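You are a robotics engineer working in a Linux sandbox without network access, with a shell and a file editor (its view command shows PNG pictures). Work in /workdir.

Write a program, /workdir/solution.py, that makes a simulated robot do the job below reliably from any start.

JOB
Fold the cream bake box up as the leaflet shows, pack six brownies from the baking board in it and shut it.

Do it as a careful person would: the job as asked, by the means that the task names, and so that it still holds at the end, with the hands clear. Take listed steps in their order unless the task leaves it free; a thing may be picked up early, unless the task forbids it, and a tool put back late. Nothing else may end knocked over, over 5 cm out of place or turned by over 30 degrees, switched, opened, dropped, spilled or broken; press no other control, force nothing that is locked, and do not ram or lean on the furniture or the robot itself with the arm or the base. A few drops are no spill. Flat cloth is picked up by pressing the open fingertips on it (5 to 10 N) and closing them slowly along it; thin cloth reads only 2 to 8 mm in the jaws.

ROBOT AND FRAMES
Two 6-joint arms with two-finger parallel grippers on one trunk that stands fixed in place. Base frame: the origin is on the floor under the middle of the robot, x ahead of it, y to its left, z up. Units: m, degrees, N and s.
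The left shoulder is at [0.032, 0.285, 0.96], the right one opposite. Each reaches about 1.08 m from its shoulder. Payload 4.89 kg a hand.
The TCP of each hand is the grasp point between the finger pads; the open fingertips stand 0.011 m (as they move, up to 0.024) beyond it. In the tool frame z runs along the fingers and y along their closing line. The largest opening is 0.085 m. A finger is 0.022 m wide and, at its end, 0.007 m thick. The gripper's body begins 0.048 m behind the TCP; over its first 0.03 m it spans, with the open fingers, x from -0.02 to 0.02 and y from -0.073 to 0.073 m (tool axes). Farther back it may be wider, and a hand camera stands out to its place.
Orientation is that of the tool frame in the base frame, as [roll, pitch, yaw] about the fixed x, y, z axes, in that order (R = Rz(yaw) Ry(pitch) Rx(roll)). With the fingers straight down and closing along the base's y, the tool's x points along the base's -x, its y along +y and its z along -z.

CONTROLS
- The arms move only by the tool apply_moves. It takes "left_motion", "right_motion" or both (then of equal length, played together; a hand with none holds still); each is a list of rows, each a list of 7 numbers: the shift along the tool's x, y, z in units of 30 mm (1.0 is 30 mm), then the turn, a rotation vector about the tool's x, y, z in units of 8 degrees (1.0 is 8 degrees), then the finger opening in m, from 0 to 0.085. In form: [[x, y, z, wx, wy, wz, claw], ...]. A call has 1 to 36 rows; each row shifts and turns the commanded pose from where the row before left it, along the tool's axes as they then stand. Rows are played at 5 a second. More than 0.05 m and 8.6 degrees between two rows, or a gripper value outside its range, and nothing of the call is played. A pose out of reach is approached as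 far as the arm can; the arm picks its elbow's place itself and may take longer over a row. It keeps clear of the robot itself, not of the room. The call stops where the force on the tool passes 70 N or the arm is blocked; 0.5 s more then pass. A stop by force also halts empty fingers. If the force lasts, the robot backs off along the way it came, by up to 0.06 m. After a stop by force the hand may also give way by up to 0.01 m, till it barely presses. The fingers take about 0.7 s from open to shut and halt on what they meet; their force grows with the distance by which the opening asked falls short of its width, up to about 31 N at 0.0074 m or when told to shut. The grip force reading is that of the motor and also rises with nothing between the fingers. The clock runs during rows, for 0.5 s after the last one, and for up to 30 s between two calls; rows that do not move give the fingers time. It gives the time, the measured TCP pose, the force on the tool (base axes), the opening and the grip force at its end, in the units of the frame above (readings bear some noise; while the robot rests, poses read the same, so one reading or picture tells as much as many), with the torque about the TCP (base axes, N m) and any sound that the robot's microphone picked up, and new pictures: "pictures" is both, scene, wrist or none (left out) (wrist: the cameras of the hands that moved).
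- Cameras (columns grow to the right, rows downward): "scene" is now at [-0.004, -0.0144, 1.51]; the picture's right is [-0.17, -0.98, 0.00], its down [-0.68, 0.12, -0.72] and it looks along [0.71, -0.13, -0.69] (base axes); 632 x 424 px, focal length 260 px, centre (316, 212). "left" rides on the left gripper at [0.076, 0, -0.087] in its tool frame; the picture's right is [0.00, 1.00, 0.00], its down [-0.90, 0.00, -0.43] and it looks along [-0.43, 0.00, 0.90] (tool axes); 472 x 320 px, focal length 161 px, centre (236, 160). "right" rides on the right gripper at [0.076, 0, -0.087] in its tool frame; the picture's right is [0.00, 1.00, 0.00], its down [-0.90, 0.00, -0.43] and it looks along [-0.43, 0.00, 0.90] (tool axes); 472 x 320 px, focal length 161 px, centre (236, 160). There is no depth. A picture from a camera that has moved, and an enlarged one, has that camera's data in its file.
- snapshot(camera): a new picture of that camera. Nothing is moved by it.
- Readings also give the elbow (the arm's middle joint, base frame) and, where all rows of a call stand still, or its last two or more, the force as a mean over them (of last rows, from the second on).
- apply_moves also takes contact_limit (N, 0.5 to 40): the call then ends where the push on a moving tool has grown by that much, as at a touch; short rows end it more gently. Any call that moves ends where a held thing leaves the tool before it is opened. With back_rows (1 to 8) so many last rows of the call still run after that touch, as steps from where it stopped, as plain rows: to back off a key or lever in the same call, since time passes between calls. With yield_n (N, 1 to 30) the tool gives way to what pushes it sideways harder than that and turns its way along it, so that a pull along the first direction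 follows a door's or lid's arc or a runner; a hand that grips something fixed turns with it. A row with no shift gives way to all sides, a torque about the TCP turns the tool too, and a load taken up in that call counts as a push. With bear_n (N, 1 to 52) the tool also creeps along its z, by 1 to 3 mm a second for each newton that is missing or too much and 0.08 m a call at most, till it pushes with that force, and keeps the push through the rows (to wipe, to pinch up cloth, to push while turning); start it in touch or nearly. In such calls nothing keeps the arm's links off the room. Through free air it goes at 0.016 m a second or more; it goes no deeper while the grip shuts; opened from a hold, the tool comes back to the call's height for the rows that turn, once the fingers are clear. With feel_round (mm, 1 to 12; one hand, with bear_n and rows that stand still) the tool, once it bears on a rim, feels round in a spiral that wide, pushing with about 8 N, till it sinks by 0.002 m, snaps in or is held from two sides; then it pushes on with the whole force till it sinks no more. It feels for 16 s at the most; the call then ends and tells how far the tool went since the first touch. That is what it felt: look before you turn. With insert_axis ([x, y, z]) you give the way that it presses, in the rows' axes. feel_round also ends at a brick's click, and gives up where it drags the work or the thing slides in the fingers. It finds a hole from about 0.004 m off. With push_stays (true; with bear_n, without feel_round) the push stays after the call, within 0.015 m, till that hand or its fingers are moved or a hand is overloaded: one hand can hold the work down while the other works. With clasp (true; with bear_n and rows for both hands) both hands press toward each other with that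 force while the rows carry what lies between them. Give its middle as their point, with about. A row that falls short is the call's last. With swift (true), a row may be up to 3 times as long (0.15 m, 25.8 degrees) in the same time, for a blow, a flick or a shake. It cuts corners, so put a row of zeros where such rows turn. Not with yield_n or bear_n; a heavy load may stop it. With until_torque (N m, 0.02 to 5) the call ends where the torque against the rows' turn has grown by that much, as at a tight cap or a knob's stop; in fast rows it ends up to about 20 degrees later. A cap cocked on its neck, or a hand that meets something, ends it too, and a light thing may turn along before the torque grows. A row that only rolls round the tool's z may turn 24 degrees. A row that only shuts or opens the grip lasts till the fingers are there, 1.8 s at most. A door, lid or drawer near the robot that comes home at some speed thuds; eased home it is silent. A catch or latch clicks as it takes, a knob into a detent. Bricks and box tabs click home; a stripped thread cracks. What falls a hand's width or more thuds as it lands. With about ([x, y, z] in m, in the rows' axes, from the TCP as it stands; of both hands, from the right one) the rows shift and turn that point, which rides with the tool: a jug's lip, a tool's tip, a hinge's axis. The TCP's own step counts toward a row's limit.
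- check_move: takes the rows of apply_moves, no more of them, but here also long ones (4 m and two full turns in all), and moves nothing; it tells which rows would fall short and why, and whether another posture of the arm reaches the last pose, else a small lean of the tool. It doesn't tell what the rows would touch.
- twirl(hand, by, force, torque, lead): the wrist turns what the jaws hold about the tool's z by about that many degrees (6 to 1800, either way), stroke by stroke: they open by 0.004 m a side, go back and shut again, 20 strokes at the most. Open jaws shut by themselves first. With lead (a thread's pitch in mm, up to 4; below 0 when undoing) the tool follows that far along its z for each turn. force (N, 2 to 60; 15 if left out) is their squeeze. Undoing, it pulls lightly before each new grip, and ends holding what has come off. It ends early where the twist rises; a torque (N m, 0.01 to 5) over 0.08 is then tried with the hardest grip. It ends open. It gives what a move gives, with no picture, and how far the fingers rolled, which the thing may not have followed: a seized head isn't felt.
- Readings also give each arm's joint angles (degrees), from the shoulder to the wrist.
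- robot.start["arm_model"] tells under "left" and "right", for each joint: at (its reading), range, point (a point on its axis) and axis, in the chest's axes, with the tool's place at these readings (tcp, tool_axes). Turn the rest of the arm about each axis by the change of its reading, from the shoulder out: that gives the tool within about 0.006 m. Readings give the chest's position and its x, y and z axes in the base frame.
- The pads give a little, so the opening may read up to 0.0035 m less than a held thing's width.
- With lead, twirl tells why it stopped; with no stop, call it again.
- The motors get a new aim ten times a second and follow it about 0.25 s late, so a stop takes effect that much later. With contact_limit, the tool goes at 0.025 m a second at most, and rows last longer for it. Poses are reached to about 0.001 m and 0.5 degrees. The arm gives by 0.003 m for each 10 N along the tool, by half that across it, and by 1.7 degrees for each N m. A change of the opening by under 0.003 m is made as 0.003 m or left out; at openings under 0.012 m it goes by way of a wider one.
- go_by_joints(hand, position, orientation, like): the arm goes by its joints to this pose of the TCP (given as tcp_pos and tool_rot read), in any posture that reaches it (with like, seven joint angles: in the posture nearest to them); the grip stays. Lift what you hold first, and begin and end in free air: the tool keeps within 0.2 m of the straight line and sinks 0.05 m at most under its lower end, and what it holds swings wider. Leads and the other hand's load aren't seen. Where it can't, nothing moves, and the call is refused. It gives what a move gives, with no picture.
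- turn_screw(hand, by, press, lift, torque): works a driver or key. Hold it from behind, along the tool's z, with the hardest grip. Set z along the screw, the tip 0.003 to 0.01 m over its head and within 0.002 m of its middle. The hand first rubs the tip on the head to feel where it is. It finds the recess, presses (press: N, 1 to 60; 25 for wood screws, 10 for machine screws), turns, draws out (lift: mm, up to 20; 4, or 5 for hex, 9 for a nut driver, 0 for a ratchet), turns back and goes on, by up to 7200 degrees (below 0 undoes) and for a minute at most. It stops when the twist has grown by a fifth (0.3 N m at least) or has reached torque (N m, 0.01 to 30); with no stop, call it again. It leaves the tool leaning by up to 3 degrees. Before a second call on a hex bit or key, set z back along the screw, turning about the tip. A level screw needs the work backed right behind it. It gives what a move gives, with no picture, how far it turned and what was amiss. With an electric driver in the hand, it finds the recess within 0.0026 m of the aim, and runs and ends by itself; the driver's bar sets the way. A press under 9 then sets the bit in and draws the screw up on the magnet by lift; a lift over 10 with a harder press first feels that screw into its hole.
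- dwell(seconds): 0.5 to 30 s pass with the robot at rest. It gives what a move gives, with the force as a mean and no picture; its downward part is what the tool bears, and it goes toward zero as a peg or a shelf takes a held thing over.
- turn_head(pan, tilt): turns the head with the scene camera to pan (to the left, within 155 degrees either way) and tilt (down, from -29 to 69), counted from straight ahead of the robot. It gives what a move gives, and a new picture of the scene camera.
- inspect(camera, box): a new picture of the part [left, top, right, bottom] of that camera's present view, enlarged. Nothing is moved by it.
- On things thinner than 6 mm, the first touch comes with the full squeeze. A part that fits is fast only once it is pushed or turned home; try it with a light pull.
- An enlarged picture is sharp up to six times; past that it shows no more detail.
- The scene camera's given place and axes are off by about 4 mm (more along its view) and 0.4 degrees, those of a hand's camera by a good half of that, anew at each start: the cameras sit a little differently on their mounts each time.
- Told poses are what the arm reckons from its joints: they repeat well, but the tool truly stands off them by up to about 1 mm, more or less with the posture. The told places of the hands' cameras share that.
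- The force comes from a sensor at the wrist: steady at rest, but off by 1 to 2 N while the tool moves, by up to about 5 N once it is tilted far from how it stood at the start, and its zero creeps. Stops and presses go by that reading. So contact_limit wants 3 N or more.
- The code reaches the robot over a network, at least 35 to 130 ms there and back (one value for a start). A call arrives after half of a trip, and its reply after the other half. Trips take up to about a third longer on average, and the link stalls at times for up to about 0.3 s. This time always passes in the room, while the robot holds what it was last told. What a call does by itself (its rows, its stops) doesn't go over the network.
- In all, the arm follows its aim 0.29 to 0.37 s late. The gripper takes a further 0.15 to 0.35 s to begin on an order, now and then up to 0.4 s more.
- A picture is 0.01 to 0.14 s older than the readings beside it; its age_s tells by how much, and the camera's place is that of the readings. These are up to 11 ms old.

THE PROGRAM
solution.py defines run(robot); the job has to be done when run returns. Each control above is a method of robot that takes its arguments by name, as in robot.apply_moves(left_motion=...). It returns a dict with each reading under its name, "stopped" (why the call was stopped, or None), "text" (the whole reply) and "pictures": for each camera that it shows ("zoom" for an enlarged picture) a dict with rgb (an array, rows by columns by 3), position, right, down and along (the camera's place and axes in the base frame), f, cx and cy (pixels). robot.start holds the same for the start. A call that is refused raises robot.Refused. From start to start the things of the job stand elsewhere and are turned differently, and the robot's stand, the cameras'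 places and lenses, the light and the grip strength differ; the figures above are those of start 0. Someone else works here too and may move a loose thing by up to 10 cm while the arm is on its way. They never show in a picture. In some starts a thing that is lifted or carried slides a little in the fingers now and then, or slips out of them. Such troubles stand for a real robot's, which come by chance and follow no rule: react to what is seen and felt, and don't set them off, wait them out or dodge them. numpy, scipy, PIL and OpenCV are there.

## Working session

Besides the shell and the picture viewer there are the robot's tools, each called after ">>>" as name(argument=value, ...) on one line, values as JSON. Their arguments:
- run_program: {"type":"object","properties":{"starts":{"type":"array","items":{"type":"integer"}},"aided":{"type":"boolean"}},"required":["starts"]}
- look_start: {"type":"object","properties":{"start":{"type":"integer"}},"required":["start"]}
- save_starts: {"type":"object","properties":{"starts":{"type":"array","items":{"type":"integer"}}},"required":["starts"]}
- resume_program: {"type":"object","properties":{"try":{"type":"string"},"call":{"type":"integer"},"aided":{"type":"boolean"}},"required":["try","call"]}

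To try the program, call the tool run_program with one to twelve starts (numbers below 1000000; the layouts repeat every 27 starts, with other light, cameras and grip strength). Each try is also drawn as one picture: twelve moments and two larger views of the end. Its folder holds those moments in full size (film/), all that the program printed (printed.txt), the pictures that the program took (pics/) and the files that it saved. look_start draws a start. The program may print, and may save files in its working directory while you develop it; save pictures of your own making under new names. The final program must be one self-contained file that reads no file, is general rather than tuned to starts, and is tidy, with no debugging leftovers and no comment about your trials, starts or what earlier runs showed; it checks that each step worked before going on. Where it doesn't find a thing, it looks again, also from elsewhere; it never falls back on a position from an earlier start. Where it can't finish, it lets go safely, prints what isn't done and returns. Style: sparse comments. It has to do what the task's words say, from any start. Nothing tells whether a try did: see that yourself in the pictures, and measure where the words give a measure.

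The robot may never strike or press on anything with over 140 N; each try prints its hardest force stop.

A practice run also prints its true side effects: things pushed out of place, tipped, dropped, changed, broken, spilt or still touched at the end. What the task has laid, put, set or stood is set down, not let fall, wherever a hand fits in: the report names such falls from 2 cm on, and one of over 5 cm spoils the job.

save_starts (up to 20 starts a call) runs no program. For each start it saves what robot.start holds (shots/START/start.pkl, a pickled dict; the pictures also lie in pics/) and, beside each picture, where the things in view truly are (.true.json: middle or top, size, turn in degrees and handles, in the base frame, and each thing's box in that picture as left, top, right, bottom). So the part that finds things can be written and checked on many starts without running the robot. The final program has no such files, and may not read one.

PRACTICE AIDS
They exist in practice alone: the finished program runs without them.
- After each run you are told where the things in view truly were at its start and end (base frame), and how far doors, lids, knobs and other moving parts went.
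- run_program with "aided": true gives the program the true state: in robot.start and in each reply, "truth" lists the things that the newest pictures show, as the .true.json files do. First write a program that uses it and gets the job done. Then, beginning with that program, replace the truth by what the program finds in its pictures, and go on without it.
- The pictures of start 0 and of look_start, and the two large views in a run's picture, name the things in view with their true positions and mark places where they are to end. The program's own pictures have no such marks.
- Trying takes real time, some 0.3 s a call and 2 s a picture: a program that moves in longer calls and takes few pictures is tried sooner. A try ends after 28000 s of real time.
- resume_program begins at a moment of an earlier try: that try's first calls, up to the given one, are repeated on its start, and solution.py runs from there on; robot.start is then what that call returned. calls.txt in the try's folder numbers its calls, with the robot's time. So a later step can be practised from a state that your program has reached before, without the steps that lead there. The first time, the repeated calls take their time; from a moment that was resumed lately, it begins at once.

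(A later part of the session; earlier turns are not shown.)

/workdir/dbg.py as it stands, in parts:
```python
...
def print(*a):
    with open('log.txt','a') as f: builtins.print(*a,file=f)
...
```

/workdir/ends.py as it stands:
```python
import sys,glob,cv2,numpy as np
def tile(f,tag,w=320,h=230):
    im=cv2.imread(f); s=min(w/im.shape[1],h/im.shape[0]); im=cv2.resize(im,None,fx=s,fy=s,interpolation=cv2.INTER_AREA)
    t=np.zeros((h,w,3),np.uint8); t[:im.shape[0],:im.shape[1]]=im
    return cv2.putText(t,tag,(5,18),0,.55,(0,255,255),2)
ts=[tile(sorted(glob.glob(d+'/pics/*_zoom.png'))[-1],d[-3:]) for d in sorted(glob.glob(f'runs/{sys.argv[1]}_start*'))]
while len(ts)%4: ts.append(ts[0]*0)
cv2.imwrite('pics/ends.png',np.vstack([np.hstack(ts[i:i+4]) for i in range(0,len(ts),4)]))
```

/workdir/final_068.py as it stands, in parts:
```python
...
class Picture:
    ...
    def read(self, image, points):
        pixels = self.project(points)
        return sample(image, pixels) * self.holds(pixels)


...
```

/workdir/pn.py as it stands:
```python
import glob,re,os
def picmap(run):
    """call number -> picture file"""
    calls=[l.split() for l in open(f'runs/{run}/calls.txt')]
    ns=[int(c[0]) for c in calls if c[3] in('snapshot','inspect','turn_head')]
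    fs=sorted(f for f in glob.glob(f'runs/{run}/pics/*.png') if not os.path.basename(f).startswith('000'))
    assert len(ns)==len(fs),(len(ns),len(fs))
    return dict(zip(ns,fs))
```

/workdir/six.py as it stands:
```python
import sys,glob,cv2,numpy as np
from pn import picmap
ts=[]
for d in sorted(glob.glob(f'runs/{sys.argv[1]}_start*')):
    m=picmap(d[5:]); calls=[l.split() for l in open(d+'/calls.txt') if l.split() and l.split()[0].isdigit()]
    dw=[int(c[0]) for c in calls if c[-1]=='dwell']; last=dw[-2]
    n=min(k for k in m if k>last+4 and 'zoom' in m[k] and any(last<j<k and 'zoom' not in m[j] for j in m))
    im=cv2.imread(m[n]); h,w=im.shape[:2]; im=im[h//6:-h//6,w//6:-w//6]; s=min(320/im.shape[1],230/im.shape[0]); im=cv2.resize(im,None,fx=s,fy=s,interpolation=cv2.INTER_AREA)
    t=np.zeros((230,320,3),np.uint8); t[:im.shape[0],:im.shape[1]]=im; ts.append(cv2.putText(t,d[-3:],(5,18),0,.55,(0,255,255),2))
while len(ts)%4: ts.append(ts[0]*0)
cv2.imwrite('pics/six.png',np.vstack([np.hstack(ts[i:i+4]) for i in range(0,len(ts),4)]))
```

View /workdir/pics/six.png

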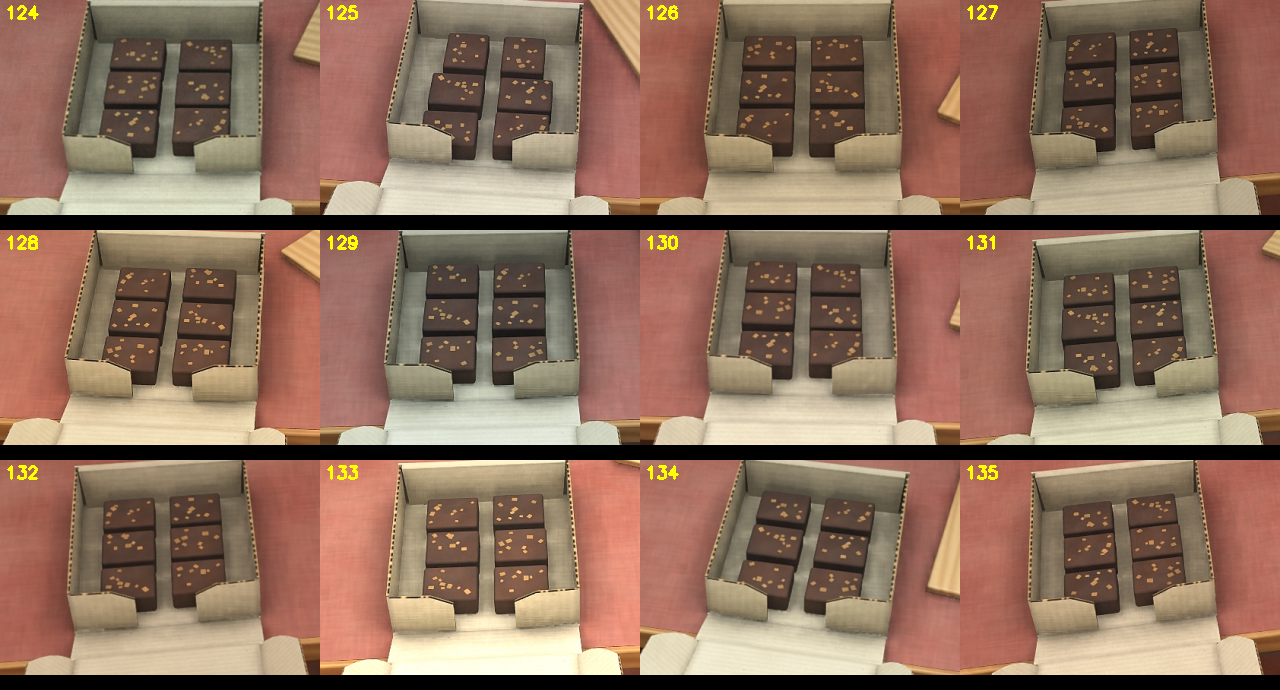

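>>> resume_program(try="068_start134", call=447, aided=true)

```text
start 134: the program ran to its end; ended at 891 s after 3 calls; force stops 0; side effects: none; picture: runs/069_start134/film.png
truly, at the start (base frame, m): cream bake box middle [0.813, 0.204, 0.741], turned 25.0 degrees; brownie middle [0.911, -0.138, 0.761], turned -94.0 degrees; cream bake box inside top [0.812, 0.206, 0.743], turned 25.0 degrees; brownie middle [0.921, -0.062, 0.761], turned -97.0 degrees; brownie middle [0.838, -0.052, 0.761], turned -97.0 degrees; brownie middle [0.756, -0.041, 0.761], turned -98.0 degrees; brownie middle [0.829, -0.127, 0.761], turned -99.0 degrees; brownie middle [0.746, -0.116, 0.761], turned -102.0 degrees; cream bake box left back ear middle [0.662, 0.263, 0.741], turned to 0.0 degrees (shut 90.0, open 0.0); cream bake box left side middle [0.711, 0.157, 0.741], turned to 0.0 degrees (shut 90.0, open 0.0); cream bake box left lid wing middle [0.622, 0.372, 0.741], turned to 0.0 degrees (shut 90.0, open 0.0); cream bake box back wall middle [0.763, 0.31, 0.741], turned to -0.0 degrees (shut 90.0, open 0.0); cream bake box left front ear middle [0.761, 0.05, 0.741], turned to -0.0 degrees (shut 90.0, open 0.0); cream bake box lid middle [0.716, 0.412, 0.741], turned to 0.0 degrees (shut 90.0, open 0.0); cream bake box front wall middle [0.862, 0.098, 0.741], turned to -0.0 degrees (shut 90.0, open 0.0); baking board middle [0.834, -0.089, 0.745], turned -97.0 degrees
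truly, at the end (base frame, m): cream bake box middle [0.745, 0.123, 0.741], turned 90.0 degrees; cream bake box inside top [0.743, 0.123, 0.743], turned 90.0 degrees; brownie middle [0.795, 0.091, 0.754], turned 180.0 degrees; brownie middle [0.742, 0.159, 0.754], turned 179.0 degrees; brownie middle [0.743, 0.092, 0.754], turned 180.0 degrees; brownie middle [0.69, 0.16, 0.754], turned 180.0 degrees; brownie middle [0.691, 0.092, 0.754], turned 180.0 degrees
truly, parts that move: cream bake box left back ear turns from 90 (shut) to 0 (open) degrees: 0 at the start, -50.6 to 90.2 on the way, 90 at the end; cream bake box left side turns from 90 (shut) to 0 (open) degrees: 0 at the start, 0 to 152.7 on the way, 89.9 at the end; cream bake box left lid wing turns from 90 (shut) to 0 (open) degrees: 0 at the start, 0 to 94.9 on the way, 88 at the end; cream bake box back wall turns from 90 (shut) to 0 (open) degrees: -0 at the start, -0.2 to 38.2 on the way, 38.2 at the end; cream bake box left front ear turns from 90 (shut) to 0 (open) degrees: -0 at the start, -50.7 to 91.9 on the way, 89.6 at the end; cream bake box lid turns from 90 (shut) to 0 (open) degrees: 0 at the start, -0.9 to 91.7 on the way, 91.7 at the end; cream bake box front wall turns from 90 (shut) to 0 (open) degrees: -0 at the start, -0.1 to 90.6 on the way, 89.5 at the end; cream bake box lid flap turns from 90 (shut) to 0 (open) degrees: 0 at the start, 0 to 151 on the way, 90.1 at the end
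[('', None), ('inside', None)]
[('', None), ('inside', None)]
```

```bash
cd /workdir && cp final_068.py solution.py && cmp solution.py runs/068_start134/solution.py && echo restored
```

```text
restored
```

```bash
cd /workdir && cat > solution.py <<'E'
def run(robot):
    for p, o in (([0.52, 0.26, 0.93], [180, 0, 180]), ([0.50, 0.0, 0.90], [180, 0, 180]), ([0.48, 0.12, 0.86], [180, 35, 180])):
        try:
            robot.go_by_joints(hand='left', position=p, orientation=o)
        except robot.Refused as e:
            print(e); continue
        r = robot.snapshot(camera='left')
        print([(t['name'][15:], t.get('now')) for t in r.get('truth', []) if t['name'].startswith('cream')])
E
```

```text
(no output)
```

>>> resume_program(try="068_start134", call=447, aided=true)

```text
start 134: the program ran to its end; ended at 886 s after 6 calls; force stops 0; side effects: none; picture: runs/070_start134/film.png
truly, at the start (base frame, m): cream bake box middle [0.813, 0.204, 0.741], turned 25.0 degrees; brownie middle [0.911, -0.138, 0.761], turned -94.0 degrees; cream bake box inside top [0.812, 0.206, 0.743], turned 25.0 degrees; brownie middle [0.921, -0.062, 0.761], turned -97.0 degrees; brownie middle [0.838, -0.052, 0.761], turned -97.0 degrees; brownie middle [0.756, -0.041, 0.761], turned -98.0 degrees; brownie middle [0.829, -0.127, 0.761], turned -99.0 degrees; brownie middle [0.746, -0.116, 0.761], turned -102.0 degrees; cream bake box left back ear middle [0.662, 0.263, 0.741], turned to 0.0 degrees (shut 90.0, open 0.0); cream bake box left side middle [0.711, 0.157, 0.741], turned to 0.0 degrees (shut 90.0, open 0.0); cream bake box left lid wing middle [0.622, 0.372, 0.741], turned to 0.0 degrees (shut 90.0, open 0.0); cream bake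 box back wall middle [0.763, 0.31, 0.741], turned to -0.0 degrees (shut 90.0, open 0.0); cream bake box left front ear middle [0.761, 0.05, 0.741], turned to -0.0 degrees (shut 90.0, open 0.0); cream bake box lid middle [0.716, 0.412, 0.741], turned to 0.0 degrees (shut 90.0, open 0.0); cream bake box front wall middle [0.862, 0.098, 0.741], turned to -0.0 degrees (shut 90.0, open 0.0); baking board middle [0.834, -0.089, 0.745], turned -97.0 degrees
truly, at the end (base frame, m): cream bake box back wall middle [0.654, 0.123, 0.767], turned to 90.5 degrees (shut 90.0, open 0.0); cream bake box lid middle [0.74, 0.123, 0.789], turned to 91.7 degrees (shut 90.0, open 0.0); cream bake box left lid wing middle [0.743, 0.04, 0.769], turned to 88.0 degrees (shut 90.0, open 0.0); cream bake box right lid wing middle [0.743, 0.205, 0.769], turned to 87.9 degrees (shut 90.0, open 0.0); cream bake box left side middle [0.745, 0.036, 0.767], turned to 89.9 degrees (shut 90.0, open 0.0); cream bake box right side middle [0.745, 0.209, 0.767], turned to 89.8 degrees (shut 90.0, open 0.0); cream bake box lid flap middle [0.826, 0.123, 0.765], turned to 90.1 degrees (shut 90.0, open 0.0); cream bake box wall top middle [0.833, 0.123, 0.792], turned to 93.9 degrees (shut 90.0, open 0.0); cream bake box inner wall middle [0.83, 0.123, 0.767], turned to 85.3 degrees (shut 90.0, open 0.0); cream bake box front wall middle [0.837, 0.123, 0.767], turned to 89.5 degrees (shut 90.0, open 0.0); cream bake box left front ear middle [0.833, 0.065, 0.767], turned to 89.6 degrees (shut 90.0, open 0.0); cream bake box right front ear middle [0.833, 0.18, 0.767], turned to 89.6 degrees (shut 90.0, open 0.0); baking board middle [0.834, -0.089, 0.745], turned -97.0 degrees
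truly, parts that move: cream bake box left back ear turns from 90 (shut) to 0 (open) degrees: 0 at the start, 0 to 0 on the way, 0 at the end; cream bake box left side turns from 90 (shut) to 0 (open) degrees: 0 at the start, 0 to 89.9 on the way, 89.9 at the end; cream bake box left lid wing turns from 90 (shut) to 0 (open) degrees: 0 at the start, 0 to 88 on the way, 88 at the end; cream bake box back wall turns from 90 (shut) to 0 (open) degrees: -0 at the start, -0 to 90.5 on the way, 90.5 at the end; cream bake box left front ear turns from 90 (shut) to 0 (open) degrees: -0 at the start, -0 to 89.6 on the way, 89.6 at the end; cream bake box lid turns from 90 (shut) to 0 (open) degrees: 0 at the start, 0 to 91.7 on the way, 91.7 at the end; cream bake box front wall turns from 90 (shut) to 0 (open) degrees: -0 at the start, -0 to 89.5 on the way, 89.5 at the end; cream bake box right lid wing turns from 90 (shut) to 0 (open) degrees: 87.9 at the start, 87.9 to 87.9 on the way, 87.9 at the end
[('back wall', 90.5), ('right lid wing', 87.9), ('right side', 89.8), ('lid', 91.7), ('left lid wing', 88.0), ('left side', 89.9), ('right front ear', 89.6), ('wall top', 93.9), ('lid flap', 90.1), ('inner wall', 85.3), ('front wall', 89.5), ('left front ear', 89.6)]
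[('back wall', 90.5), ('left lid wing', 88.0), ('left side', 89.9), ('lid', 91.7), ('right lid wing', 87.9), ('right side', 89.8), ('left front ear', 89.6), ('wall top', 93.9), ('lid flap', 90.1), ('inner wall', 85.3), ('front wall', 89.5), ('right front ear', 89.6)]
[('back wall', 90.5), ('lid', 91.7), ('left lid wing', 88.0), ('right lid wing', 87.9), ('left side', 89.9), ('right side', 89.8), ('lid flap', 90.1), ('wall top', 93.9), ('inner wall', 85.3), ('front wall', 89.5), ('left front ear', 89.6), ('right front ear', 89.6)]
```

```bash
cd /workdir && cp final_068.py solution.py && cmp solution.py runs/068_start134/solution.py && echo restored; python3 - <<'E'
import glob,cv2,numpy as np
fs=sorted(glob.glob('/workdir/runs/070_start134/pics/*left.png'))[-3:]; print(fs)
cv2.imwrite('/workdir/pics/e134.png',np.hstack([cv2.imread(f) for f in fs]))
E
```

```text
restored
['/workdir/runs/070_start134/pics/501_left.png', '/workdir/runs/070_start134/pics/503_left.png', '/workdir/runs/070_start134/pics/505_left.png']
```

View /workdir/pics/e134.png

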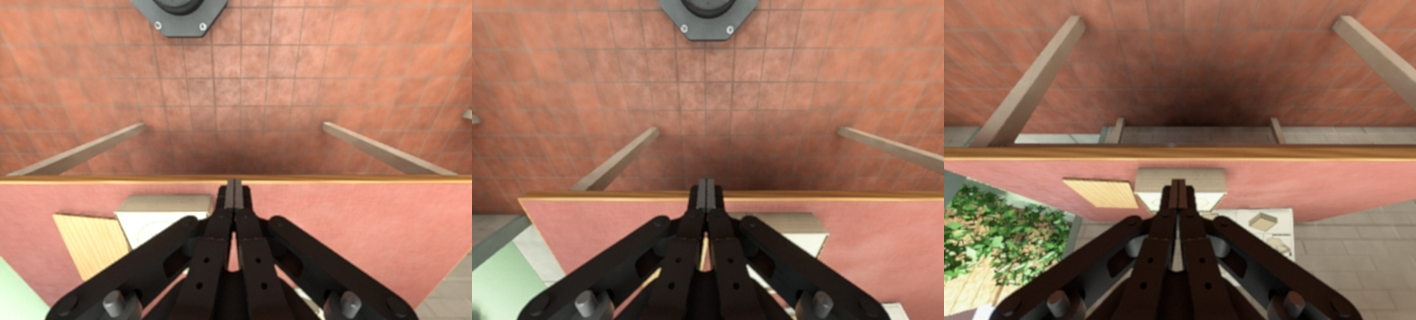

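```bash
cd /workdir; cmp solution.py final_068.py; grep -n '#' solution.py | cut -c1-170; grep -n -i 'open(\|truth\|pickle\|imwrite\|debug' solution.py; python3 - <<'E'
import ast,re
s=open('/workdir/solution.py').read(); t=ast.parse(s)
names=[n.name for n in ast.walk(t) if isinstance(n,(ast.FunctionDef,ast.ClassDef))]+[x.id for n in t.body if isinstance(n,ast.Assign) for g in n.targets for x in ast.walk(g) if isinstance(x,ast.Name)]
print('unused:',[n for n in names if len(re.findall(r'\b'+n+r'\b',s))<2 and not n.startswith('__')])
E
head -20 solution.py
```

```text
111:# ---------------------------------------------------------------- shapes
256:# ---------------------------------------------------------------- pictures
562:# ---------------------------------------------------------------- arms and cameras
764:# ---------------------------------------------------------------- strokes
765:# A stroke is a list of poses for one hand, laid out in the box's frame. Its first pose is in free air.
766:# Card springs back to about half of its fold, so every crease is bent far past its final angle.
948:# ---------------------------------------------------------------- ways to make each fold
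949:# Each gives (hand, stroke) pairs, the best first. A hand works on its own side of the box.
997:# ---------------------------------------------------------------- the job
1043:    # ---- moving
1172:    # ---- looking
1321:    # ---- moving the box
1412:    # ---- folding
1512:        # The wings keep most of their spring: it is their rub on the side walls that holds the lid shut.
1527:    # ---- packing
1716:    # ---- shutting
unused: ['run']
"""Fold the bake box, pack six brownies in it and shut it. Lengths are in mm, angles in degrees."""
import contextlib
import functools
import itertools
import re

import cv2
import numpy as np
from scipy.spatial.transform import Rotation

LEFT, RIGHT = 'left', 'right'
HANDS = (LEFT, RIGHT)
OTHER = {LEFT: RIGHT, RIGHT: LEFT}
SIDE = {LEFT: 1, RIGHT: -1}
X, Y, UP = np.eye(3)
DOWN = np.diag([-1.0, 1.0, -1.0])


class Trouble(Exception):
    """A step did not go as planned."""
```

>>> run_program(starts=[136,137,138,139,140,141,142,143,144,145,146,147])

```text
start 136: the program ran to its end; ended at 907 s after 453 calls; force stops 0; side effects: none; picture: runs/071_start136/film.png
truly, at the start (base frame, m): cream bake box middle [0.807, 0.224, 0.741], turned -10.0 degrees; brownie middle [0.87, -0.2, 0.761], turned -120.0 degrees; cream bake box inside top [0.807, 0.225, 0.743], turned -10.0 degrees; brownie middle [0.796, -0.161, 0.761], turned -123.0 degrees; brownie middle [0.832, -0.094, 0.761], turned -118.0 degrees; brownie middle [0.905, -0.133, 0.761], turned -118.0 degrees; brownie middle [0.943, -0.239, 0.761], turned -115.0 degrees; brownie middle [0.979, -0.172, 0.761], turned -118.0 degrees; cream bake box left front ear middle [0.675, 0.129, 0.741], turned to -0.0 degrees (shut 90.0, open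 0.0); cream bake box left side middle [0.696, 0.244, 0.741], turned to 0.0 degrees (shut 90.0, open 0.0); cream bake box front wall middle [0.785, 0.108, 0.741], turned to -0.0 degrees (shut 90.0, open 0.0); cream bake box wall top middle [0.78, 0.08, 0.741], turned to -0.0 degrees (shut 90.0, open 0.0); cream bake box left back ear middle [0.718, 0.359, 0.741], turned to 0.0 degrees (shut 90.0, open 0.0); cream bake box inner wall middle [0.775, 0.052, 0.741], turned to 0.0 degrees (shut 90.0, open 0.0); baking board middle [0.887, -0.166, 0.745], turned -118.0 degrees; cream bake box back wall middle [0.828, 0.339, 0.741], turned to -0.0 degrees (shut 90.0, open 0.0)
truly, at the end (base frame, m): 
truly, parts that move: cream bake box left front ear turns from 90 (shut) to 0 (open) degrees: -0 at the start, -47 to 90 on the way, 89.6 at the end; cream bake box left side turns from 90 (shut) to 0 (open) degrees: 0 at the start, 0 to 151.7 on the way, 89.5 at the end; cream bake box front wall turns from 90 (shut) to 0 (open) degrees: -0 at the start, -0.1 to 90.5 on the way, 89.4 at the end; cream bake box wall top turns from 90 (shut) to 0 (open) degrees: -0 at the start, -0 to 92.9 on the way, 90.4 at the end; cream bake box left back ear turns from 90 (shut) to 0 (open) degrees: 0 at the start, -46.9 to 90 on the way, 90 at the end; cream bake box inner wall turns from 90 (shut) to 0 (open) degrees: 0 at the start, 0 to 110.6 on the way, 88.8 at the end; cream bake box back wall turns from 90 (shut) to 0 (open) degrees: -0 at the start, -0.1 to 90.5 on the way, 90.5 at the end; cream bake box left lid wing turns from 90 (shut) to 0 (open) degrees: 0 at the start, 0 to 87.9 on the way, 87.9 at the end
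The box is folded, packed with six brownies and shut.

start 137: the program ran to its end; ended at 871 s after 471 calls; force stops 0; side effects: none; picture: runs/071_start137/film.png
truly, at the start (base frame, m): cream bake box middle [0.767, 0.048, 0.741], turned -14.0 degrees; brownie middle [0.909, -0.24, 0.761], turned 155.0 degrees; cream bake box inside top [0.768, 0.05, 0.743], turned -14.0 degrees; brownie middle [0.874, -0.315, 0.761], turned 155.0 degrees; brownie middle [0.77, -0.359, 0.761], turned 158.0 degrees; brownie middle [0.839, -0.39, 0.761], turned 155.0 degrees; brownie middle [0.805, -0.283, 0.761], turned 153.0 degrees; brownie middle [0.839, -0.208, 0.761], turned 151.0 degrees; cream bake box left side middle [0.659, 0.075, 0.741], turned to 0.0 degrees (shut 90.0, open 0.0); cream bake box left back ear middle [0.687, 0.189, 0.741], turned to 0.0 degrees (shut 90.0, open 0.0); cream bake box left front ear middle [0.63, -0.039, 0.741], turned to -0.0 degrees (shut 90.0, open 0.0); cream bake box back wall middle [0.796, 0.162, 0.741], turned to -0.0 degrees (shut 90.0, open 0.0); cream bake box left lid wing middle [0.725, 0.299, 0.741], turned to 0.0 degrees (shut 90.0, open 0.0); cream bake box lid middle [0.823, 0.271, 0.741], turned to 0.0 degrees (shut 90.0, open 0.0); cream bake box front wall middle [0.739, -0.065, 0.741], turned to -0.0 degrees (shut 90.0, open 0.0); cream bake box wall top middle [0.732, -0.093, 0.741], turned to -0.0 degrees (shut 90.0, open 0.0)
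truly, at the end (base frame, m): 
truly, parts that move: cream bake box left side turns from 90 (shut) to 0 (open) degrees: 0 at the start, 0 to 149.3 on the way, 89.6 at the end; cream bake box left back ear turns from 90 (shut) to 0 (open) degrees: 0 at the start, -37.5 to 90.1 on the way, 90 at the end; cream bake box left front ear turns from 90 (shut) to 0 (open) degrees: -0 at the start, -37.6 to 90 on the way, 89.6 at the end; cream bake box back wall turns from 90 (shut) to 0 (open) degrees: -0 at the start, -0.1 to 90.5 on the way, 90.5 at the end; cream bake box left lid wing turns from 90 (shut) to 0 (open) degrees: 0 at the start, 0 to 88.6 on the way, 87.9 at the end; cream bake box lid turns from 90 (shut) to 0 (open) degrees: 0 at the start, -0.7 to 91.7 on the way, 91.7 at the end; cream bake box front wall turns from 90 (shut) to 0 (open) degrees: -0 at the start, -0.2 to 90.5 on the way, 89.4 at the end; cream bake box wall top turns from 90 (shut) to 0 (open) degrees: -0 at the start, -0 to 91.5 on the way, 91.2 at the end
The box is folded, packed with six brownies and shut.

start 138: the program ran to its end; ended at 862 s after 449 calls; force stops 0; side effects: none; picture: runs/071_start138/film.png
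truly, at the start (base frame, m): cream bake box middle [0.786, 0.222, 0.741], turned 18.0 degrees; brownie middle [0.729, -0.252, 0.761], turned -165.0 degrees; cream bake box inside top [0.785, 0.224, 0.743], turned 18.0 degrees; brownie middle [0.77, -0.074, 0.761], turned -168.0 degrees; brownie middle [0.803, -0.237, 0.761], turned -168.0 degrees; brownie middle [0.712, -0.171, 0.761], turned -170.0 degrees; brownie middle [0.695, -0.09, 0.761], turned -173.0 degrees; brownie middle [0.786, -0.155, 0.761], turned -168.0 degrees; cream bake box left back ear middle [0.643, 0.298, 0.741], turned to 0.0 degrees (shut 90.0, open 0.0); cream bake box left side middle [0.679, 0.187, 0.741], turned to 0.0 degrees (shut 90.0, open 0.0); baking board middle [0.749, -0.163, 0.745], turned -168.0 degrees; cream bake box left lid wing middle [0.616, 0.411, 0.741], turned to 0.0 degrees (shut 90.0, open 0.0); cream bake box back wall middle [0.749, 0.334, 0.741], turned to -0.0 degrees (shut 90.0, open 0.0); cream bake box left front ear middle [0.716, 0.076, 0.741], turned to -0.0 degrees (shut 90.0, open 0.0); cream bake box lid middle [0.714, 0.44, 0.741], turned to 0.0 degrees (shut 90.0, open 0.0); cream bake box front wall middle [0.823, 0.111, 0.741], turned to -0.0 degrees (shut 90.0, open 0.0)
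truly, at the end (base frame, m): cream bake box middle [0.741, 0.1, 0.741], turned 91.0 degrees
truly, parts that move: cream bake box left back ear turns from 90 (shut) to 0 (open) degrees: 0 at the start, -52.4 to 90 on the way, 90 at the end; cream bake box left side turns from 90 (shut) to 0 (open) degrees: 0 at the start, 0 to 153.2 on the way, 89.9 at the end; cream bake box left lid wing turns from 90 (shut) to 0 (open) degrees: 0 at the start, 0 to 92.9 on the way, 88 at the end; cream bake box back wall turns from 90 (shut) to 0 (open) degrees: -0 at the start, -0 to 38.6 on the way, 38.6 at the end; cream bake box left front ear turns from 90 (shut) to 0 (open) degrees: -0 at the start, -52.5 to 90 on the way, 89.6 at the end; cream bake box lid turns from 90 (shut) to 0 (open) degrees: 0 at the start, -0.7 to 91.7 on the way, 91.7 at the end; cream bake box front wall turns from 90 (shut) to 0 (open) degrees: -0 at the start, -0 to 90.5 on the way, 89.5 at the end; cream bake box lid flap turns from 90 (shut) to 0 (open) degrees: 0 at the start, 0 to 148.9 on the way, 89.4 at the end
The box is folded, packed with six brownies and shut.

start 139: the program ran to its end; ended at 870 s after 450 calls; force stops 0; side effects: none; picture: runs/071_start139/film.png
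truly, at the start (base frame, m): cream bake box middle [0.842, 0.088, 0.741], turned 6.0 degrees; brownie middle [0.815, -0.22, 0.761], turned 26.0 degrees; cream bake box inside top [0.842, 0.089, 0.743], turned 6.0 degrees; brownie middle [0.92, -0.261, 0.761], turned 24.0 degrees; brownie middle [0.851, -0.295, 0.761], turned 26.0 degrees; brownie middle [0.883, -0.187, 0.761], turned 29.0 degrees; brownie middle [0.888, -0.369, 0.761], turned 26.0 degrees; brownie middle [0.956, -0.336, 0.761], turned 21.0 degrees; cream bake box left back ear middle [0.718, 0.191, 0.741], turned to 0.0 degrees (shut 90.0, open 0.0); cream bake box left lid wing middle [0.715, 0.307, 0.741], turned to 0.0 degrees (shut 90.0, open 0.0); cream bake box left side middle [0.731, 0.075, 0.741], turned to 0.0 degrees (shut 90.0, open 0.0); cream bake box back wall middle [0.829, 0.204, 0.741], turned to -0.0 degrees (shut 90.0, open 0.0); cream bake box lid middle [0.817, 0.315, 0.741], turned to 0.0 degrees (shut 90.0, open 0.0); cream bake box left front ear middle [0.744, -0.042, 0.741], turned to -0.0 degrees (shut 90.0, open 0.0); cream bake box lid flap middle [0.804, 0.422, 0.741], turned to 0.0 degrees (shut 90.0, open 0.0); cream bake box right back ear middle [0.941, 0.216, 0.741], turned to 0.0 degrees (shut 90.0, open 0.0)
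truly, at the end (base frame, m): cream bake box middle [0.796, 0.038, 0.741], turned 91.0 degrees
truly, parts that move: cream bake box left back ear turns from 90 (shut) to 0 (open) degrees: 0 at the start, -40.4 to 90 on the way, 90 at the end; cream bake box left lid wing turns from 90 (shut) to 0 (open) degrees: 0 at the start, 0 to 89 on the way, 87.9 at the end; cream bake box left side turns from 90 (shut) to 0 (open) degrees: 0 at the start, 0 to 150 on the way, 89.7 at the end; cream bake box back wall turns from 90 (shut) to 0 (open) degrees: -0 at the start, -0.1 to 90.5 on the way, 90.5 at the end; cream bake box lid turns from 90 (shut) to 0 (open) degrees: 0 at the start, -1.1 to 91.7 on the way, 91.7 at the end; cream bake box left front ear turns from 90 (shut) to 0 (open) degrees: -0 at the start, -40.5 to 91.5 on the way, 89.6 at the end; cream bake box lid flap turns from 90 (shut) to 0 (open) degrees: 0 at the start, 0 to 151.2 on the way, 90 at the end; cream bake box right back ear turns from 90 (shut) to 0 (open) degrees: 0 at the start, -55.5 to 90.2 on the way, 89.4 at the end
The box is folded, packed with six brownies and shut.

start 140: the program ran to its end; ended at 880 s after 458 calls; force stops 0; side effects: none; picture: runs/071_start140/film.png
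truly, at the start (base frame, m): cream bake box middle [0.763, 0.232, 0.741], turned -10.0 degrees; brownie middle [0.891, -0.125, 0.761], turned -9.0 degrees; cream bake box inside top [0.764, 0.233, 0.743], turned -10.0 degrees; brownie middle [0.952, -0.219, 0.761], turned -11.0 degrees; brownie middle [0.966, -0.137, 0.761], turned -6.0 degrees; brownie middle [0.864, -0.288, 0.761], turned -10.0 degrees; brownie middle [0.939, -0.301, 0.761], turned -14.0 degrees; brownie middle [0.877, -0.207, 0.761], turned -9.0 degrees; cream bake box left front ear middle [0.632, 0.136, 0.741], turned to -0.0 degrees (shut 90.0, open 0.0); cream bake box left side middle [0.653, 0.251, 0.741], turned to 0.0 degrees (shut 90.0, open 0.0); cream bake box front wall middle [0.743, 0.116, 0.741], turned to -0.0 degrees (shut 90.0, open 0.0); cream bake box wall top middle [0.738, 0.088, 0.741], turned to -0.0 degrees (shut 90.0, open 0.0); cream bake box inner wall middle [0.733, 0.06, 0.741], turned to 0.0 degrees (shut 90.0, open 0.0); cream bake box left back ear middle [0.674, 0.366, 0.741], turned to 0.0 degrees (shut 90.0, open 0.0); cream bake box back wall middle [0.784, 0.347, 0.741], turned to -0.0 degrees (shut 90.0, open 0.0); cream bake box right front ear middle [0.853, 0.096, 0.741], turned to -0.0 degrees (shut 90.0, open 0.0)
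truly, at the end (base frame, m): 
truly, parts that move: cream bake box left front ear turns from 90 (shut) to 0 (open) degrees: -0 at the start, -49.2 to 90.8 on the way, 89.6 at the end; cream bake box left side turns from 90 (shut) to 0 (open) degrees: 0 at the start, 0 to 152.3 on the way, 89.8 at the end; cream bake box front wall turns from 90 (shut) to 0 (open) degrees: -0 at the start, -0.2 to 90.6 on the way, 89.4 at the end; cream bake box wall top turns from 90 (shut) to 0 (open) degrees: -0 at the start, -0 to 91.9 on the way, 91.9 at the end; cream bake box inner wall turns from 90 (shut) to 0 (open) degrees: 0 at the start, 0 to 109.4 on the way, 87.3 at the end; cream bake box left back ear turns from 90 (shut) to 0 (open) degrees: 0 at the start, -49.1 to 90 on the way, 90 at the end; cream bake box back wall turns from 90 (shut) to 0 (open) degrees: -0 at the start, -0.2 to 90.5 on the way, 90.5 at the end; cream bake box right front ear turns from 90 (shut) to 0 (open) degrees: -0 at the start, -57.1 to 90.8 on the way, 89.6 at the end
The box is folded, packed with six brownies and shut.

start 141: the program ran to its end; ended at 857 s after 458 calls; force stops 0; side effects: none; picture: runs/071_start141/film.png
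truly, at the start (base frame, m): cream bake box middle [0.867, 0.177, 0.741], turned 14.0 degrees; brownie middle [0.878, -0.222, 0.761], turned -71.0 degrees; cream bake box inside top [0.867, 0.179, 0.743], turned 14.0 degrees; brownie middle [0.857, -0.149, 0.761], turned -74.0 degrees; brownie middle [0.718, -0.267, 0.761], turned -79.0 degrees; brownie middle [0.777, -0.171, 0.761], turned -74.0 degrees; brownie middle [0.798, -0.245, 0.761], turned -76.0 degrees; brownie middle [0.697, -0.194, 0.761], turned -74.0 degrees; cream bake box left side middle [0.758, 0.151, 0.741], turned to 0.0 degrees (shut 90.0, open 0.0); cream bake box left back ear middle [0.731, 0.264, 0.741], turned to 0.0 degrees (shut 90.0, open 0.0); cream bake box left front ear middle [0.786, 0.037, 0.741], turned to -0.0 degrees (shut 90.0, open 0.0); baking board middle [0.788, -0.208, 0.745], turned -74.0 degrees; cream bake box left lid wing middle [0.713, 0.379, 0.741], turned to 0.0 degrees (shut 90.0, open 0.0); cream bake box back wall middle [0.839, 0.291, 0.741], turned to -0.0 degrees (shut 90.0, open 0.0); cream bake box front wall middle [0.895, 0.063, 0.741], turned to -0.0 degrees (shut 90.0, open 0.0); cream bake box wall top middle [0.902, 0.035, 0.741], turned to -0.0 degrees (shut 90.0, open 0.0)
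truly, at the end (base frame, m): cream bake box middle [0.744, 0.042, 0.741], turned 90.0 degrees
truly, parts that move: cream bake box left side turns from 90 (shut) to 0 (open) degrees: 0 at the start, 0 to 153.6 on the way, 89.9 at the end; cream bake box left back ear turns from 90 (shut) to 0 (open) degrees: 0 at the start, -53.9 to 89.6 on the way, 89.6 at the end; cream bake box left front ear turns from 90 (shut) to 0 (open) degrees: -0 at the start, -54 to 91.2 on the way, 89.6 at the end; cream bake box left lid wing turns from 90 (shut) to 0 (open) degrees: 0 at the start, 0 to 94.1 on the way, 88 at the end; cream bake box back wall turns from 90 (shut) to 0 (open) degrees: -0 at the start, -0.4 to 89.8 on the way, 89.8 at the end; cream bake box front wall turns from 90 (shut) to 0 (open) degrees: -0 at the start, -0.1 to 90.5 on the way, 89.4 at the end; cream bake box wall top turns from 90 (shut) to 0 (open) degrees: -0 at the start, -0 to 91.6 on the way, 91.6 at the end; cream bake box lid flap turns from 90 (shut) to 0 (open) degrees: 0 at the start, 0 to 148.5 on the way, 89.5 at the end
The box is folded, packed with six brownies and shut.

start 142: the program ran to its end; ended at 852 s after 451 calls; force stops 0; side effects: none; picture: runs/071_start142/film.png
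truly, at the start (base frame, m): cream bake box middle [0.791, 0.055, 0.741], turned -22.0 degrees; brownie middle [0.782, -0.205, 0.761], turned 100.0 degrees; cream bake box inside top [0.792, 0.056, 0.743], turned -22.0 degrees; brownie middle [0.874, -0.271, 0.761], turned 97.0 degrees; brownie middle [0.956, -0.261, 0.761], turned 97.0 degrees; brownie middle [0.947, -0.186, 0.761], turned 92.0 degrees; brownie middle [0.791, -0.28, 0.761], turned 97.0 degrees; brownie middle [0.865, -0.195, 0.761], turned 95.0 degrees; cream bake box left front ear middle [0.643, -0.012, 0.741], turned to -0.0 degrees (shut 90.0, open 0.0); cream bake box left side middle [0.687, 0.097, 0.741], turned to 0.0 degrees (shut 90.0, open 0.0); cream bake box inner wall middle [0.725, -0.107, 0.741], turned to 0.0 degrees (shut 90.0, open 0.0); cream bake box left back ear middle [0.732, 0.205, 0.741], turned to 0.0 degrees (shut 90.0, open 0.0); cream bake box wall top middle [0.736, -0.081, 0.741], turned to -0.0 degrees (shut 90.0, open 0.0); baking board middle [0.869, -0.233, 0.745], turned 97.0 degrees; cream bake box front wall middle [0.747, -0.054, 0.741], turned to -0.0 degrees (shut 90.0, open 0.0); cream bake box back wall middle [0.835, 0.163, 0.741], turned to -0.0 degrees (shut 90.0, open 0.0)
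truly, at the end (base frame, m): 
truly, parts that move: cream bake box left front ear turns from 90 (shut) to 0 (open) degrees: -0 at the start, -50.7 to 91.6 on the way, 89.6 at the end; cream bake box left side turns from 90 (shut) to 0 (open) degrees: 0 at the start, 0 to 152.7 on the way, 89.9 at the end; cream bake box inner wall turns from 90 (shut) to 0 (open) degrees: 0 at the start, 0 to 100.9 on the way, 87.9 at the end; cream bake box left back ear turns from 90 (shut) to 0 (open) degrees: 0 at the start, -50.6 to 90 on the way, 90 at the end; cream bake box wall top turns from 90 (shut) to 0 (open) degrees: -0 at the start, -0 to 94.3 on the way, 91.3 at the end; cream bake box front wall turns from 90 (shut) to 0 (open) degrees: -0 at the start, -0.1 to 90.6 on the way, 89.4 at the end; cream bake box back wall turns from 90 (shut) to 0 (open) degrees: -0 at the start, -0 to 90.5 on the way, 90.5 at the end; cream bake box lid turns from 90 (shut) to 0 (open) degrees: 0 at the start, -0.8 to 91.7 on the way, 91.7 at the end
The box is folded, packed with six brownies and shut.

start 143: the program ran to its end; ended at 931 s after 505 calls; force stops 0; side effects: none; picture: runs/071_start143/film.png
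truly, at the start (base frame, m): cream bake box middle [0.803, 0.248, 0.741], turned -30.0 degrees; brownie middle [0.839, -0.112, 0.761], turned -172.0 degrees; cream bake box inside top [0.803, 0.25, 0.743], turned -30.0 degrees; brownie middle [0.789, -0.288, 0.761], turned -168.0 degrees; brownie middle [0.776, -0.206, 0.761], turned -174.0 degrees; brownie middle [0.852, -0.195, 0.761], turned -171.0 degrees; brownie middle [0.864, -0.277, 0.761], turned -172.0 degrees; brownie middle [0.764, -0.124, 0.761], turned -176.0 degrees; cream bake box left side middle [0.705, 0.304, 0.741], turned to 0.0 degrees (shut 90.0, open 0.0); cream bake box left front ear middle [0.647, 0.202, 0.741], turned to -0.0 degrees (shut 90.0, open 0.0); cream bake box front wall middle [0.744, 0.147, 0.741], turned to -0.0 degrees (shut 90.0, open 0.0); cream bake box left back ear middle [0.764, 0.405, 0.741], turned to 0.0 degrees (shut 90.0, open 0.0); cream bake box wall top middle [0.73, 0.122, 0.741], turned to -0.0 degrees (shut 90.0, open 0.0); cream bake box inner wall middle [0.716, 0.097, 0.741], turned to 0.0 degrees (shut 90.0, open 0.0); baking board middle [0.814, -0.2, 0.745], turned -172.0 degrees; cream bake box back wall middle [0.861, 0.35, 0.741], turned to -0.0 degrees (shut 90.0, open 0.0)
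truly, at the end (base frame, m): 
truly, parts that move: cream bake box left side turns from 90 (shut) to 0 (open) degrees: 0 at the start, 0 to 150.7 on the way, 89.8 at the end; cream bake box left front ear turns from 90 (shut) to 0 (open) degrees: -0 at the start, -43.1 to 90 on the way, 89.6 at the end; cream bake box front wall turns from 90 (shut) to 0 (open) degrees: -0 at the start, -0 to 90.5 on the way, 89.5 at the end; cream bake box left back ear turns from 90 (shut) to 0 (open) degrees: 0 at the start, -43 to 89.6 on the way, 89.6 at the end; cream bake box wall top turns from 90 (shut) to 0 (open) degrees: -0 at the start, -0 to 97.2 on the way, 93.9 at the end; cream bake box inner wall turns from 90 (shut) to 0 (open) degrees: 0 at the start, 0 to 99.2 on the way, 85.3 at the end; cream bake box back wall turns from 90 (shut) to 0 (open) degrees: -0 at the start, -0.2 to 89.9 on the way, 89.9 at the end; cream bake box left lid wing turns from 90 (shut) to 0 (open) degrees: 0 at the start, 0 to 91.8 on the way, 87.9 at the end
The box is folded, packed with six brownies and shut.

start 144: the program ran to its end; ended at 864 s after 463 calls; force stops 0; side effects: none; picture: runs/071_start144/film.png
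truly, at the start (base frame, m): cream bake box middle [0.809, 0.053, 0.741], turned -20.0 degrees; brownie middle [0.8, -0.408, 0.761], turned 115.0 degrees; cream bake box inside top [0.809, 0.055, 0.743], turned -20.0 degrees; brownie middle [0.951, -0.338, 0.761], turned 115.0 degrees; brownie middle [0.876, -0.373, 0.761], turned 115.0 degrees; brownie middle [0.768, -0.339, 0.761], turned 118.0 degrees; brownie middle [0.919, -0.269, 0.761], turned 110.0 degrees; brownie middle [0.844, -0.304, 0.761], turned 113.0 degrees; cream bake box left front ear middle [0.664, -0.02, 0.741], turned to -0.0 degrees (shut 90.0, open 0.0); cream bake box left side middle [0.703, 0.091, 0.741], turned to 0.0 degrees (shut 90.0, open 0.0); cream bake box front wall middle [0.769, -0.057, 0.741], turned to -0.0 degrees (shut 90.0, open 0.0); cream bake box wall top middle [0.76, -0.085, 0.741], turned to -0.0 degrees (shut 90.0, open 0.0); cream bake box left back ear middle [0.743, 0.201, 0.741], turned to 0.0 degrees (shut 90.0, open 0.0); cream bake box inner wall middle [0.75, -0.111, 0.741], turned to 0.0 degrees (shut 90.0, open 0.0); baking board middle [0.86, -0.339, 0.745], turned 115.0 degrees; cream bake box back wall middle [0.848, 0.163, 0.741], turned to -0.0 degrees (shut 90.0, open 0.0)
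truly, at the end (base frame, m): 
truly, parts that move: cream bake box left front ear turns from 90 (shut) to 0 (open) degrees: -0 at the start, -52.2 to 92.1 on the way, 89.6 at the end; cream bake box left side turns from 90 (shut) to 0 (open) degrees: 0 at the start, 0 to 153.1 on the way, 89.9 at the end; cream bake box front wall turns from 90 (shut) to 0 (open) degrees: -0 at the start, -0.1 to 90.6 on the way, 89.5 at the end; cream bake box wall top turns from 90 (shut) to 0 (open) degrees: -0 at the start, -0 to 94.1 on the way, 94 at the end; cream bake box left back ear turns from 90 (shut) to 0 (open) degrees: 0 at the start, -52.1 to 90 on the way, 90 at the end; cream bake box inner wall turns from 90 (shut) to 0 (open) degrees: 0 at the start, 0 to 99.4 on the way, 85.2 at the end; cream bake box back wall turns from 90 (shut) to 0 (open) degrees: -0 at the start, -0.3 to 90.5 on the way, 90.5 at the end; cream bake box lid turns from 90 (shut) to 0 (open) degrees: 0 at the start, -0.7 to 91.7 on the way, 91.7 at the end
packing: the brownie is not where it was; trying again
The box is folded, packed with six brownies and shut.

start 145: the program ran to its end; ended at 868 s after 453 calls; force stops 0; side effects: none; picture: runs/071_start145/film.png
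truly, at the start (base frame, m): cream bake box middle [0.778, 0.179, 0.741], turned -2.0 degrees; brownie middle [0.963, -0.199, 0.761], turned -10.0 degrees; cream bake box inside top [0.778, 0.181, 0.743], turned -2.0 degrees; brownie middle [0.898, -0.107, 0.761], turned -8.0 degrees; brownie middle [0.974, -0.117, 0.761], turned -4.0 degrees; brownie middle [0.952, -0.281, 0.761], turned -12.0 degrees; brownie middle [0.877, -0.271, 0.761], turned -8.0 degrees; brownie middle [0.887, -0.189, 0.761], turned -7.0 degrees; cream bake box left side middle [0.666, 0.183, 0.741], turned to -0.0 degrees (shut 90.0, open 0.0); cream bake box left back ear middle [0.671, 0.3, 0.741], turned to 0.0 degrees (shut 90.0, open 0.0); cream bake box left front ear middle [0.662, 0.066, 0.741], turned to -0.0 degrees (shut 90.0, open 0.0); cream bake box left lid wing middle [0.685, 0.415, 0.741], turned to 0.0 degrees (shut 90.0, open 0.0); cream bake box back wall middle [0.783, 0.296, 0.741], turned to -0.0 degrees (shut 90.0, open 0.0); cream bake box front wall middle [0.774, 0.062, 0.741], turned to -0.0 degrees (shut 90.0, open 0.0); cream bake box lid middle [0.787, 0.408, 0.741], turned to 0.0 degrees (shut 90.0, open 0.0); cream bake box wall top middle [0.773, 0.033, 0.741], turned to -0.0 degrees (shut 90.0, open 0.0)
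truly, at the end (base frame, m): cream bake box middle [0.795, 0.061, 0.741], turned 90.0 degrees
truly, parts that move: cream bake box left side turns from 90 (shut) to 0 (open) degrees: -0 at the start, -0 to 151.6 on the way, 90 at the end; cream bake box left back ear turns from 90 (shut) to 0 (open) degrees: 0 at the start, -46.5 to 90 on the way, 90 at the end; cream bake box left front ear turns from 90 (shut) to 0 (open) degrees: -0 at the start, -46.5 to 90.8 on the way, 89.6 at the end; cream bake box left lid wing turns from 90 (shut) to 0 (open) degrees: 0 at the start, 0 to 95.1 on the way, 88 at the end; cream bake box back wall turns from 90 (shut) to 0 (open) degrees: -0 at the start, -0 to 90.5 on the way, 90.5 at the end; cream bake box front wall turns from 90 (shut) to 0 (open) degrees: -0 at the start, -0.2 to 90.5 on the way, 89.5 at the end; cream bake box lid turns from 90 (shut) to 0 (open) degrees: 0 at the start, -0.9 to 91.7 on the way, 91.7 at the end; cream bake box wall top turns from 90 (shut) to 0 (open) degrees: -0 at the start, -0 to 97.3 on the way, 92.3 at the end
The box is folded, packed with six brownies and shut.

start 146: the program ran to its end; ended at 922 s after 455 calls; force stops 0; side effects: none; picture: runs/071_start146/film.png
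truly, at the start (base frame, m): cream bake box middle [0.832, 0.23, 0.741], turned 20.0 degrees; brownie middle [0.754, -0.125, 0.761], turned -25.0 degrees; cream bake box inside top [0.832, 0.232, 0.743], turned 20.0 degrees; brownie middle [0.857, -0.081, 0.761], turned -22.0 degrees; brownie middle [0.719, -0.2, 0.761], turned -25.0 degrees; brownie middle [0.788, -0.232, 0.761], turned -29.0 degrees; brownie middle [0.823, -0.156, 0.761], turned -27.0 degrees; brownie middle [0.788, -0.049, 0.761], turned -25.0 degrees; cream bake box left back ear middle [0.688, 0.303, 0.741], turned to 0.0 degrees (shut 90.0, open 0.0); cream bake box left side middle [0.727, 0.193, 0.741], turned to 0.0 degrees (shut 90.0, open 0.0); cream bake box left lid wing middle [0.658, 0.415, 0.741], turned to 0.0 degrees (shut 90.0, open 0.0); cream bake box left front ear middle [0.766, 0.082, 0.741], turned to -0.0 degrees (shut 90.0, open 0.0); baking board middle [0.788, -0.141, 0.745], turned -25.0 degrees; cream bake box back wall middle [0.793, 0.341, 0.741], turned to -0.0 degrees (shut 90.0, open 0.0); cream bake box lid middle [0.756, 0.446, 0.741], turned to 0.0 degrees (shut 90.0, open 0.0)
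truly, at the end (base frame, m): cream bake box middle [0.744, 0.118, 0.741], turned 89.0 degrees
truly, parts that move: cream bake box left back ear turns from 90 (shut) to 0 (open) degrees: 0 at the start, -55.2 to 90 on the way, 90 at the end; cream bake box left side turns from 90 (shut) to 0 (open) degrees: 0 at the start, 0 to 154 on the way, 89.9 at the end; cream bake box left lid wing turns from 90 (shut) to 0 (open) degrees: 0 at the start, 0 to 91.7 on the way, 88 at the end; cream bake box left front ear turns from 90 (shut) to 0 (open) degrees: -0 at the start, -55.2 to 90.9 on the way, 89.6 at the end; cream bake box back wall turns from 90 (shut) to 0 (open) degrees: -0 at the start, -0.1 to 90.5 on the way, 90.5 at the end; cream bake box lid turns from 90 (shut) to 0 (open) degrees: 0 at the start, -0.8 to 91.7 on the way, 91.7 at the end; cream bake box lid flap turns from 90 (shut) to 0 (open) degrees: 0 at the start, 0 to 149.2 on the way, 89.4 at the end; cream bake box right lid wing turns from 90 (shut) to 0 (open) degrees: 0 at the start, 0 to 93.1 on the way, 87.9 at the end
The box is folded, packed with six brownies and shut.

start 147: the program ran to its end; ended at 876 s after 456 calls; force stops 0; side effects: none; picture: runs/071_start147/film.png
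truly, at the start (base frame, m): cream bake box middle [0.865, 0.316, 0.741], turned 24.0 degrees; brownie middle [0.89, -0.079, 0.761], turned -38.0 degrees; cream bake box inside top [0.864, 0.318, 0.743], turned 24.0 degrees; brownie middle [0.779, -0.092, 0.761], turned -41.0 degrees; brownie middle [0.724, -0.155, 0.761], turned -41.0 degrees; brownie middle [0.836, -0.141, 0.761], turned -43.0 degrees; brownie middle [0.833, -0.029, 0.761], turned -41.0 degrees; brownie middle [0.782, -0.204, 0.761], turned -45.0 degrees; cream bake box left back ear middle [0.715, 0.378, 0.741], turned to 0.0 degrees (shut 90.0, open 0.0); cream bake box left side middle [0.762, 0.271, 0.741], turned to 0.0 degrees (shut 90.0, open 0.0); cream bake box left lid wing middle [0.677, 0.488, 0.741], turned to 0.0 degrees (shut 90.0, open 0.0); baking board middle [0.807, -0.117, 0.745], turned -41.0 degrees; cream bake box back wall middle [0.817, 0.424, 0.741], turned to -0.0 degrees (shut 90.0, open 0.0); cream bake box left front ear middle [0.81, 0.164, 0.741], turned to -0.0 degrees (shut 90.0, open 0.0); cream bake box lid middle [0.772, 0.526, 0.741], turned to 0.0 degrees (shut 90.0, open 0.0); cream bake box front wall middle [0.912, 0.209, 0.741], turned to -0.0 degrees (shut 90.0, open 0.0)
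truly, at the end (base frame, m): cream bake box middle [0.745, 0.143, 0.741], turned 90.0 degrees
truly, parts that move: cream bake box left back ear turns from 90 (shut) to 0 (open) degrees: 0 at the start, -51.6 to 89.9 on the way, 89.4 at the end; cream bake box left side turns from 90 (shut) to 0 (open) degrees: 0 at the start, 0 to 153 on the way, 90 at the end; cream bake box left lid wing turns from 90 (shut) to 0 (open) degrees: 0 at the start, 0 to 95.7 on the way, 88 at the end; cream bake box back wall turns from 90 (shut) to 0 (open) degrees: -0 at the start, -0.1 to 90.5 on the way, 90.5 at the end; cream bake box left front ear turns from 90 (shut) to 0 (open) degrees: -0 at the start, -51.6 to 90.7 on the way, 89.6 at the end; cream bake box lid turns from 90 (shut) to 0 (open) degrees: 0 at the start, -0.9 to 91.7 on the way, 91.7 at the end; cream bake box front wall turns from 90 (shut) to 0 (open) degrees: -0 at the start, -0.1 to 90.5 on the way, 89.5 at the end; cream bake box lid flap turns from 90 (shut) to 0 (open) degrees: 0 at the start, 0 to 149.2 on the way, 89.7 at the end
The box is folded, packed with six brownies and shut.
```

```bash
cd /workdir && python3 ends.py 071 && python3 six.py 071 && python3 -c "
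import cv2,numpy as np
cv2.imwrite('pics/both.png',np.vstack([cv2.imread('pics/six.png'),cv2.imread('pics/ends.png')]))"
```

```text
(no output)
```

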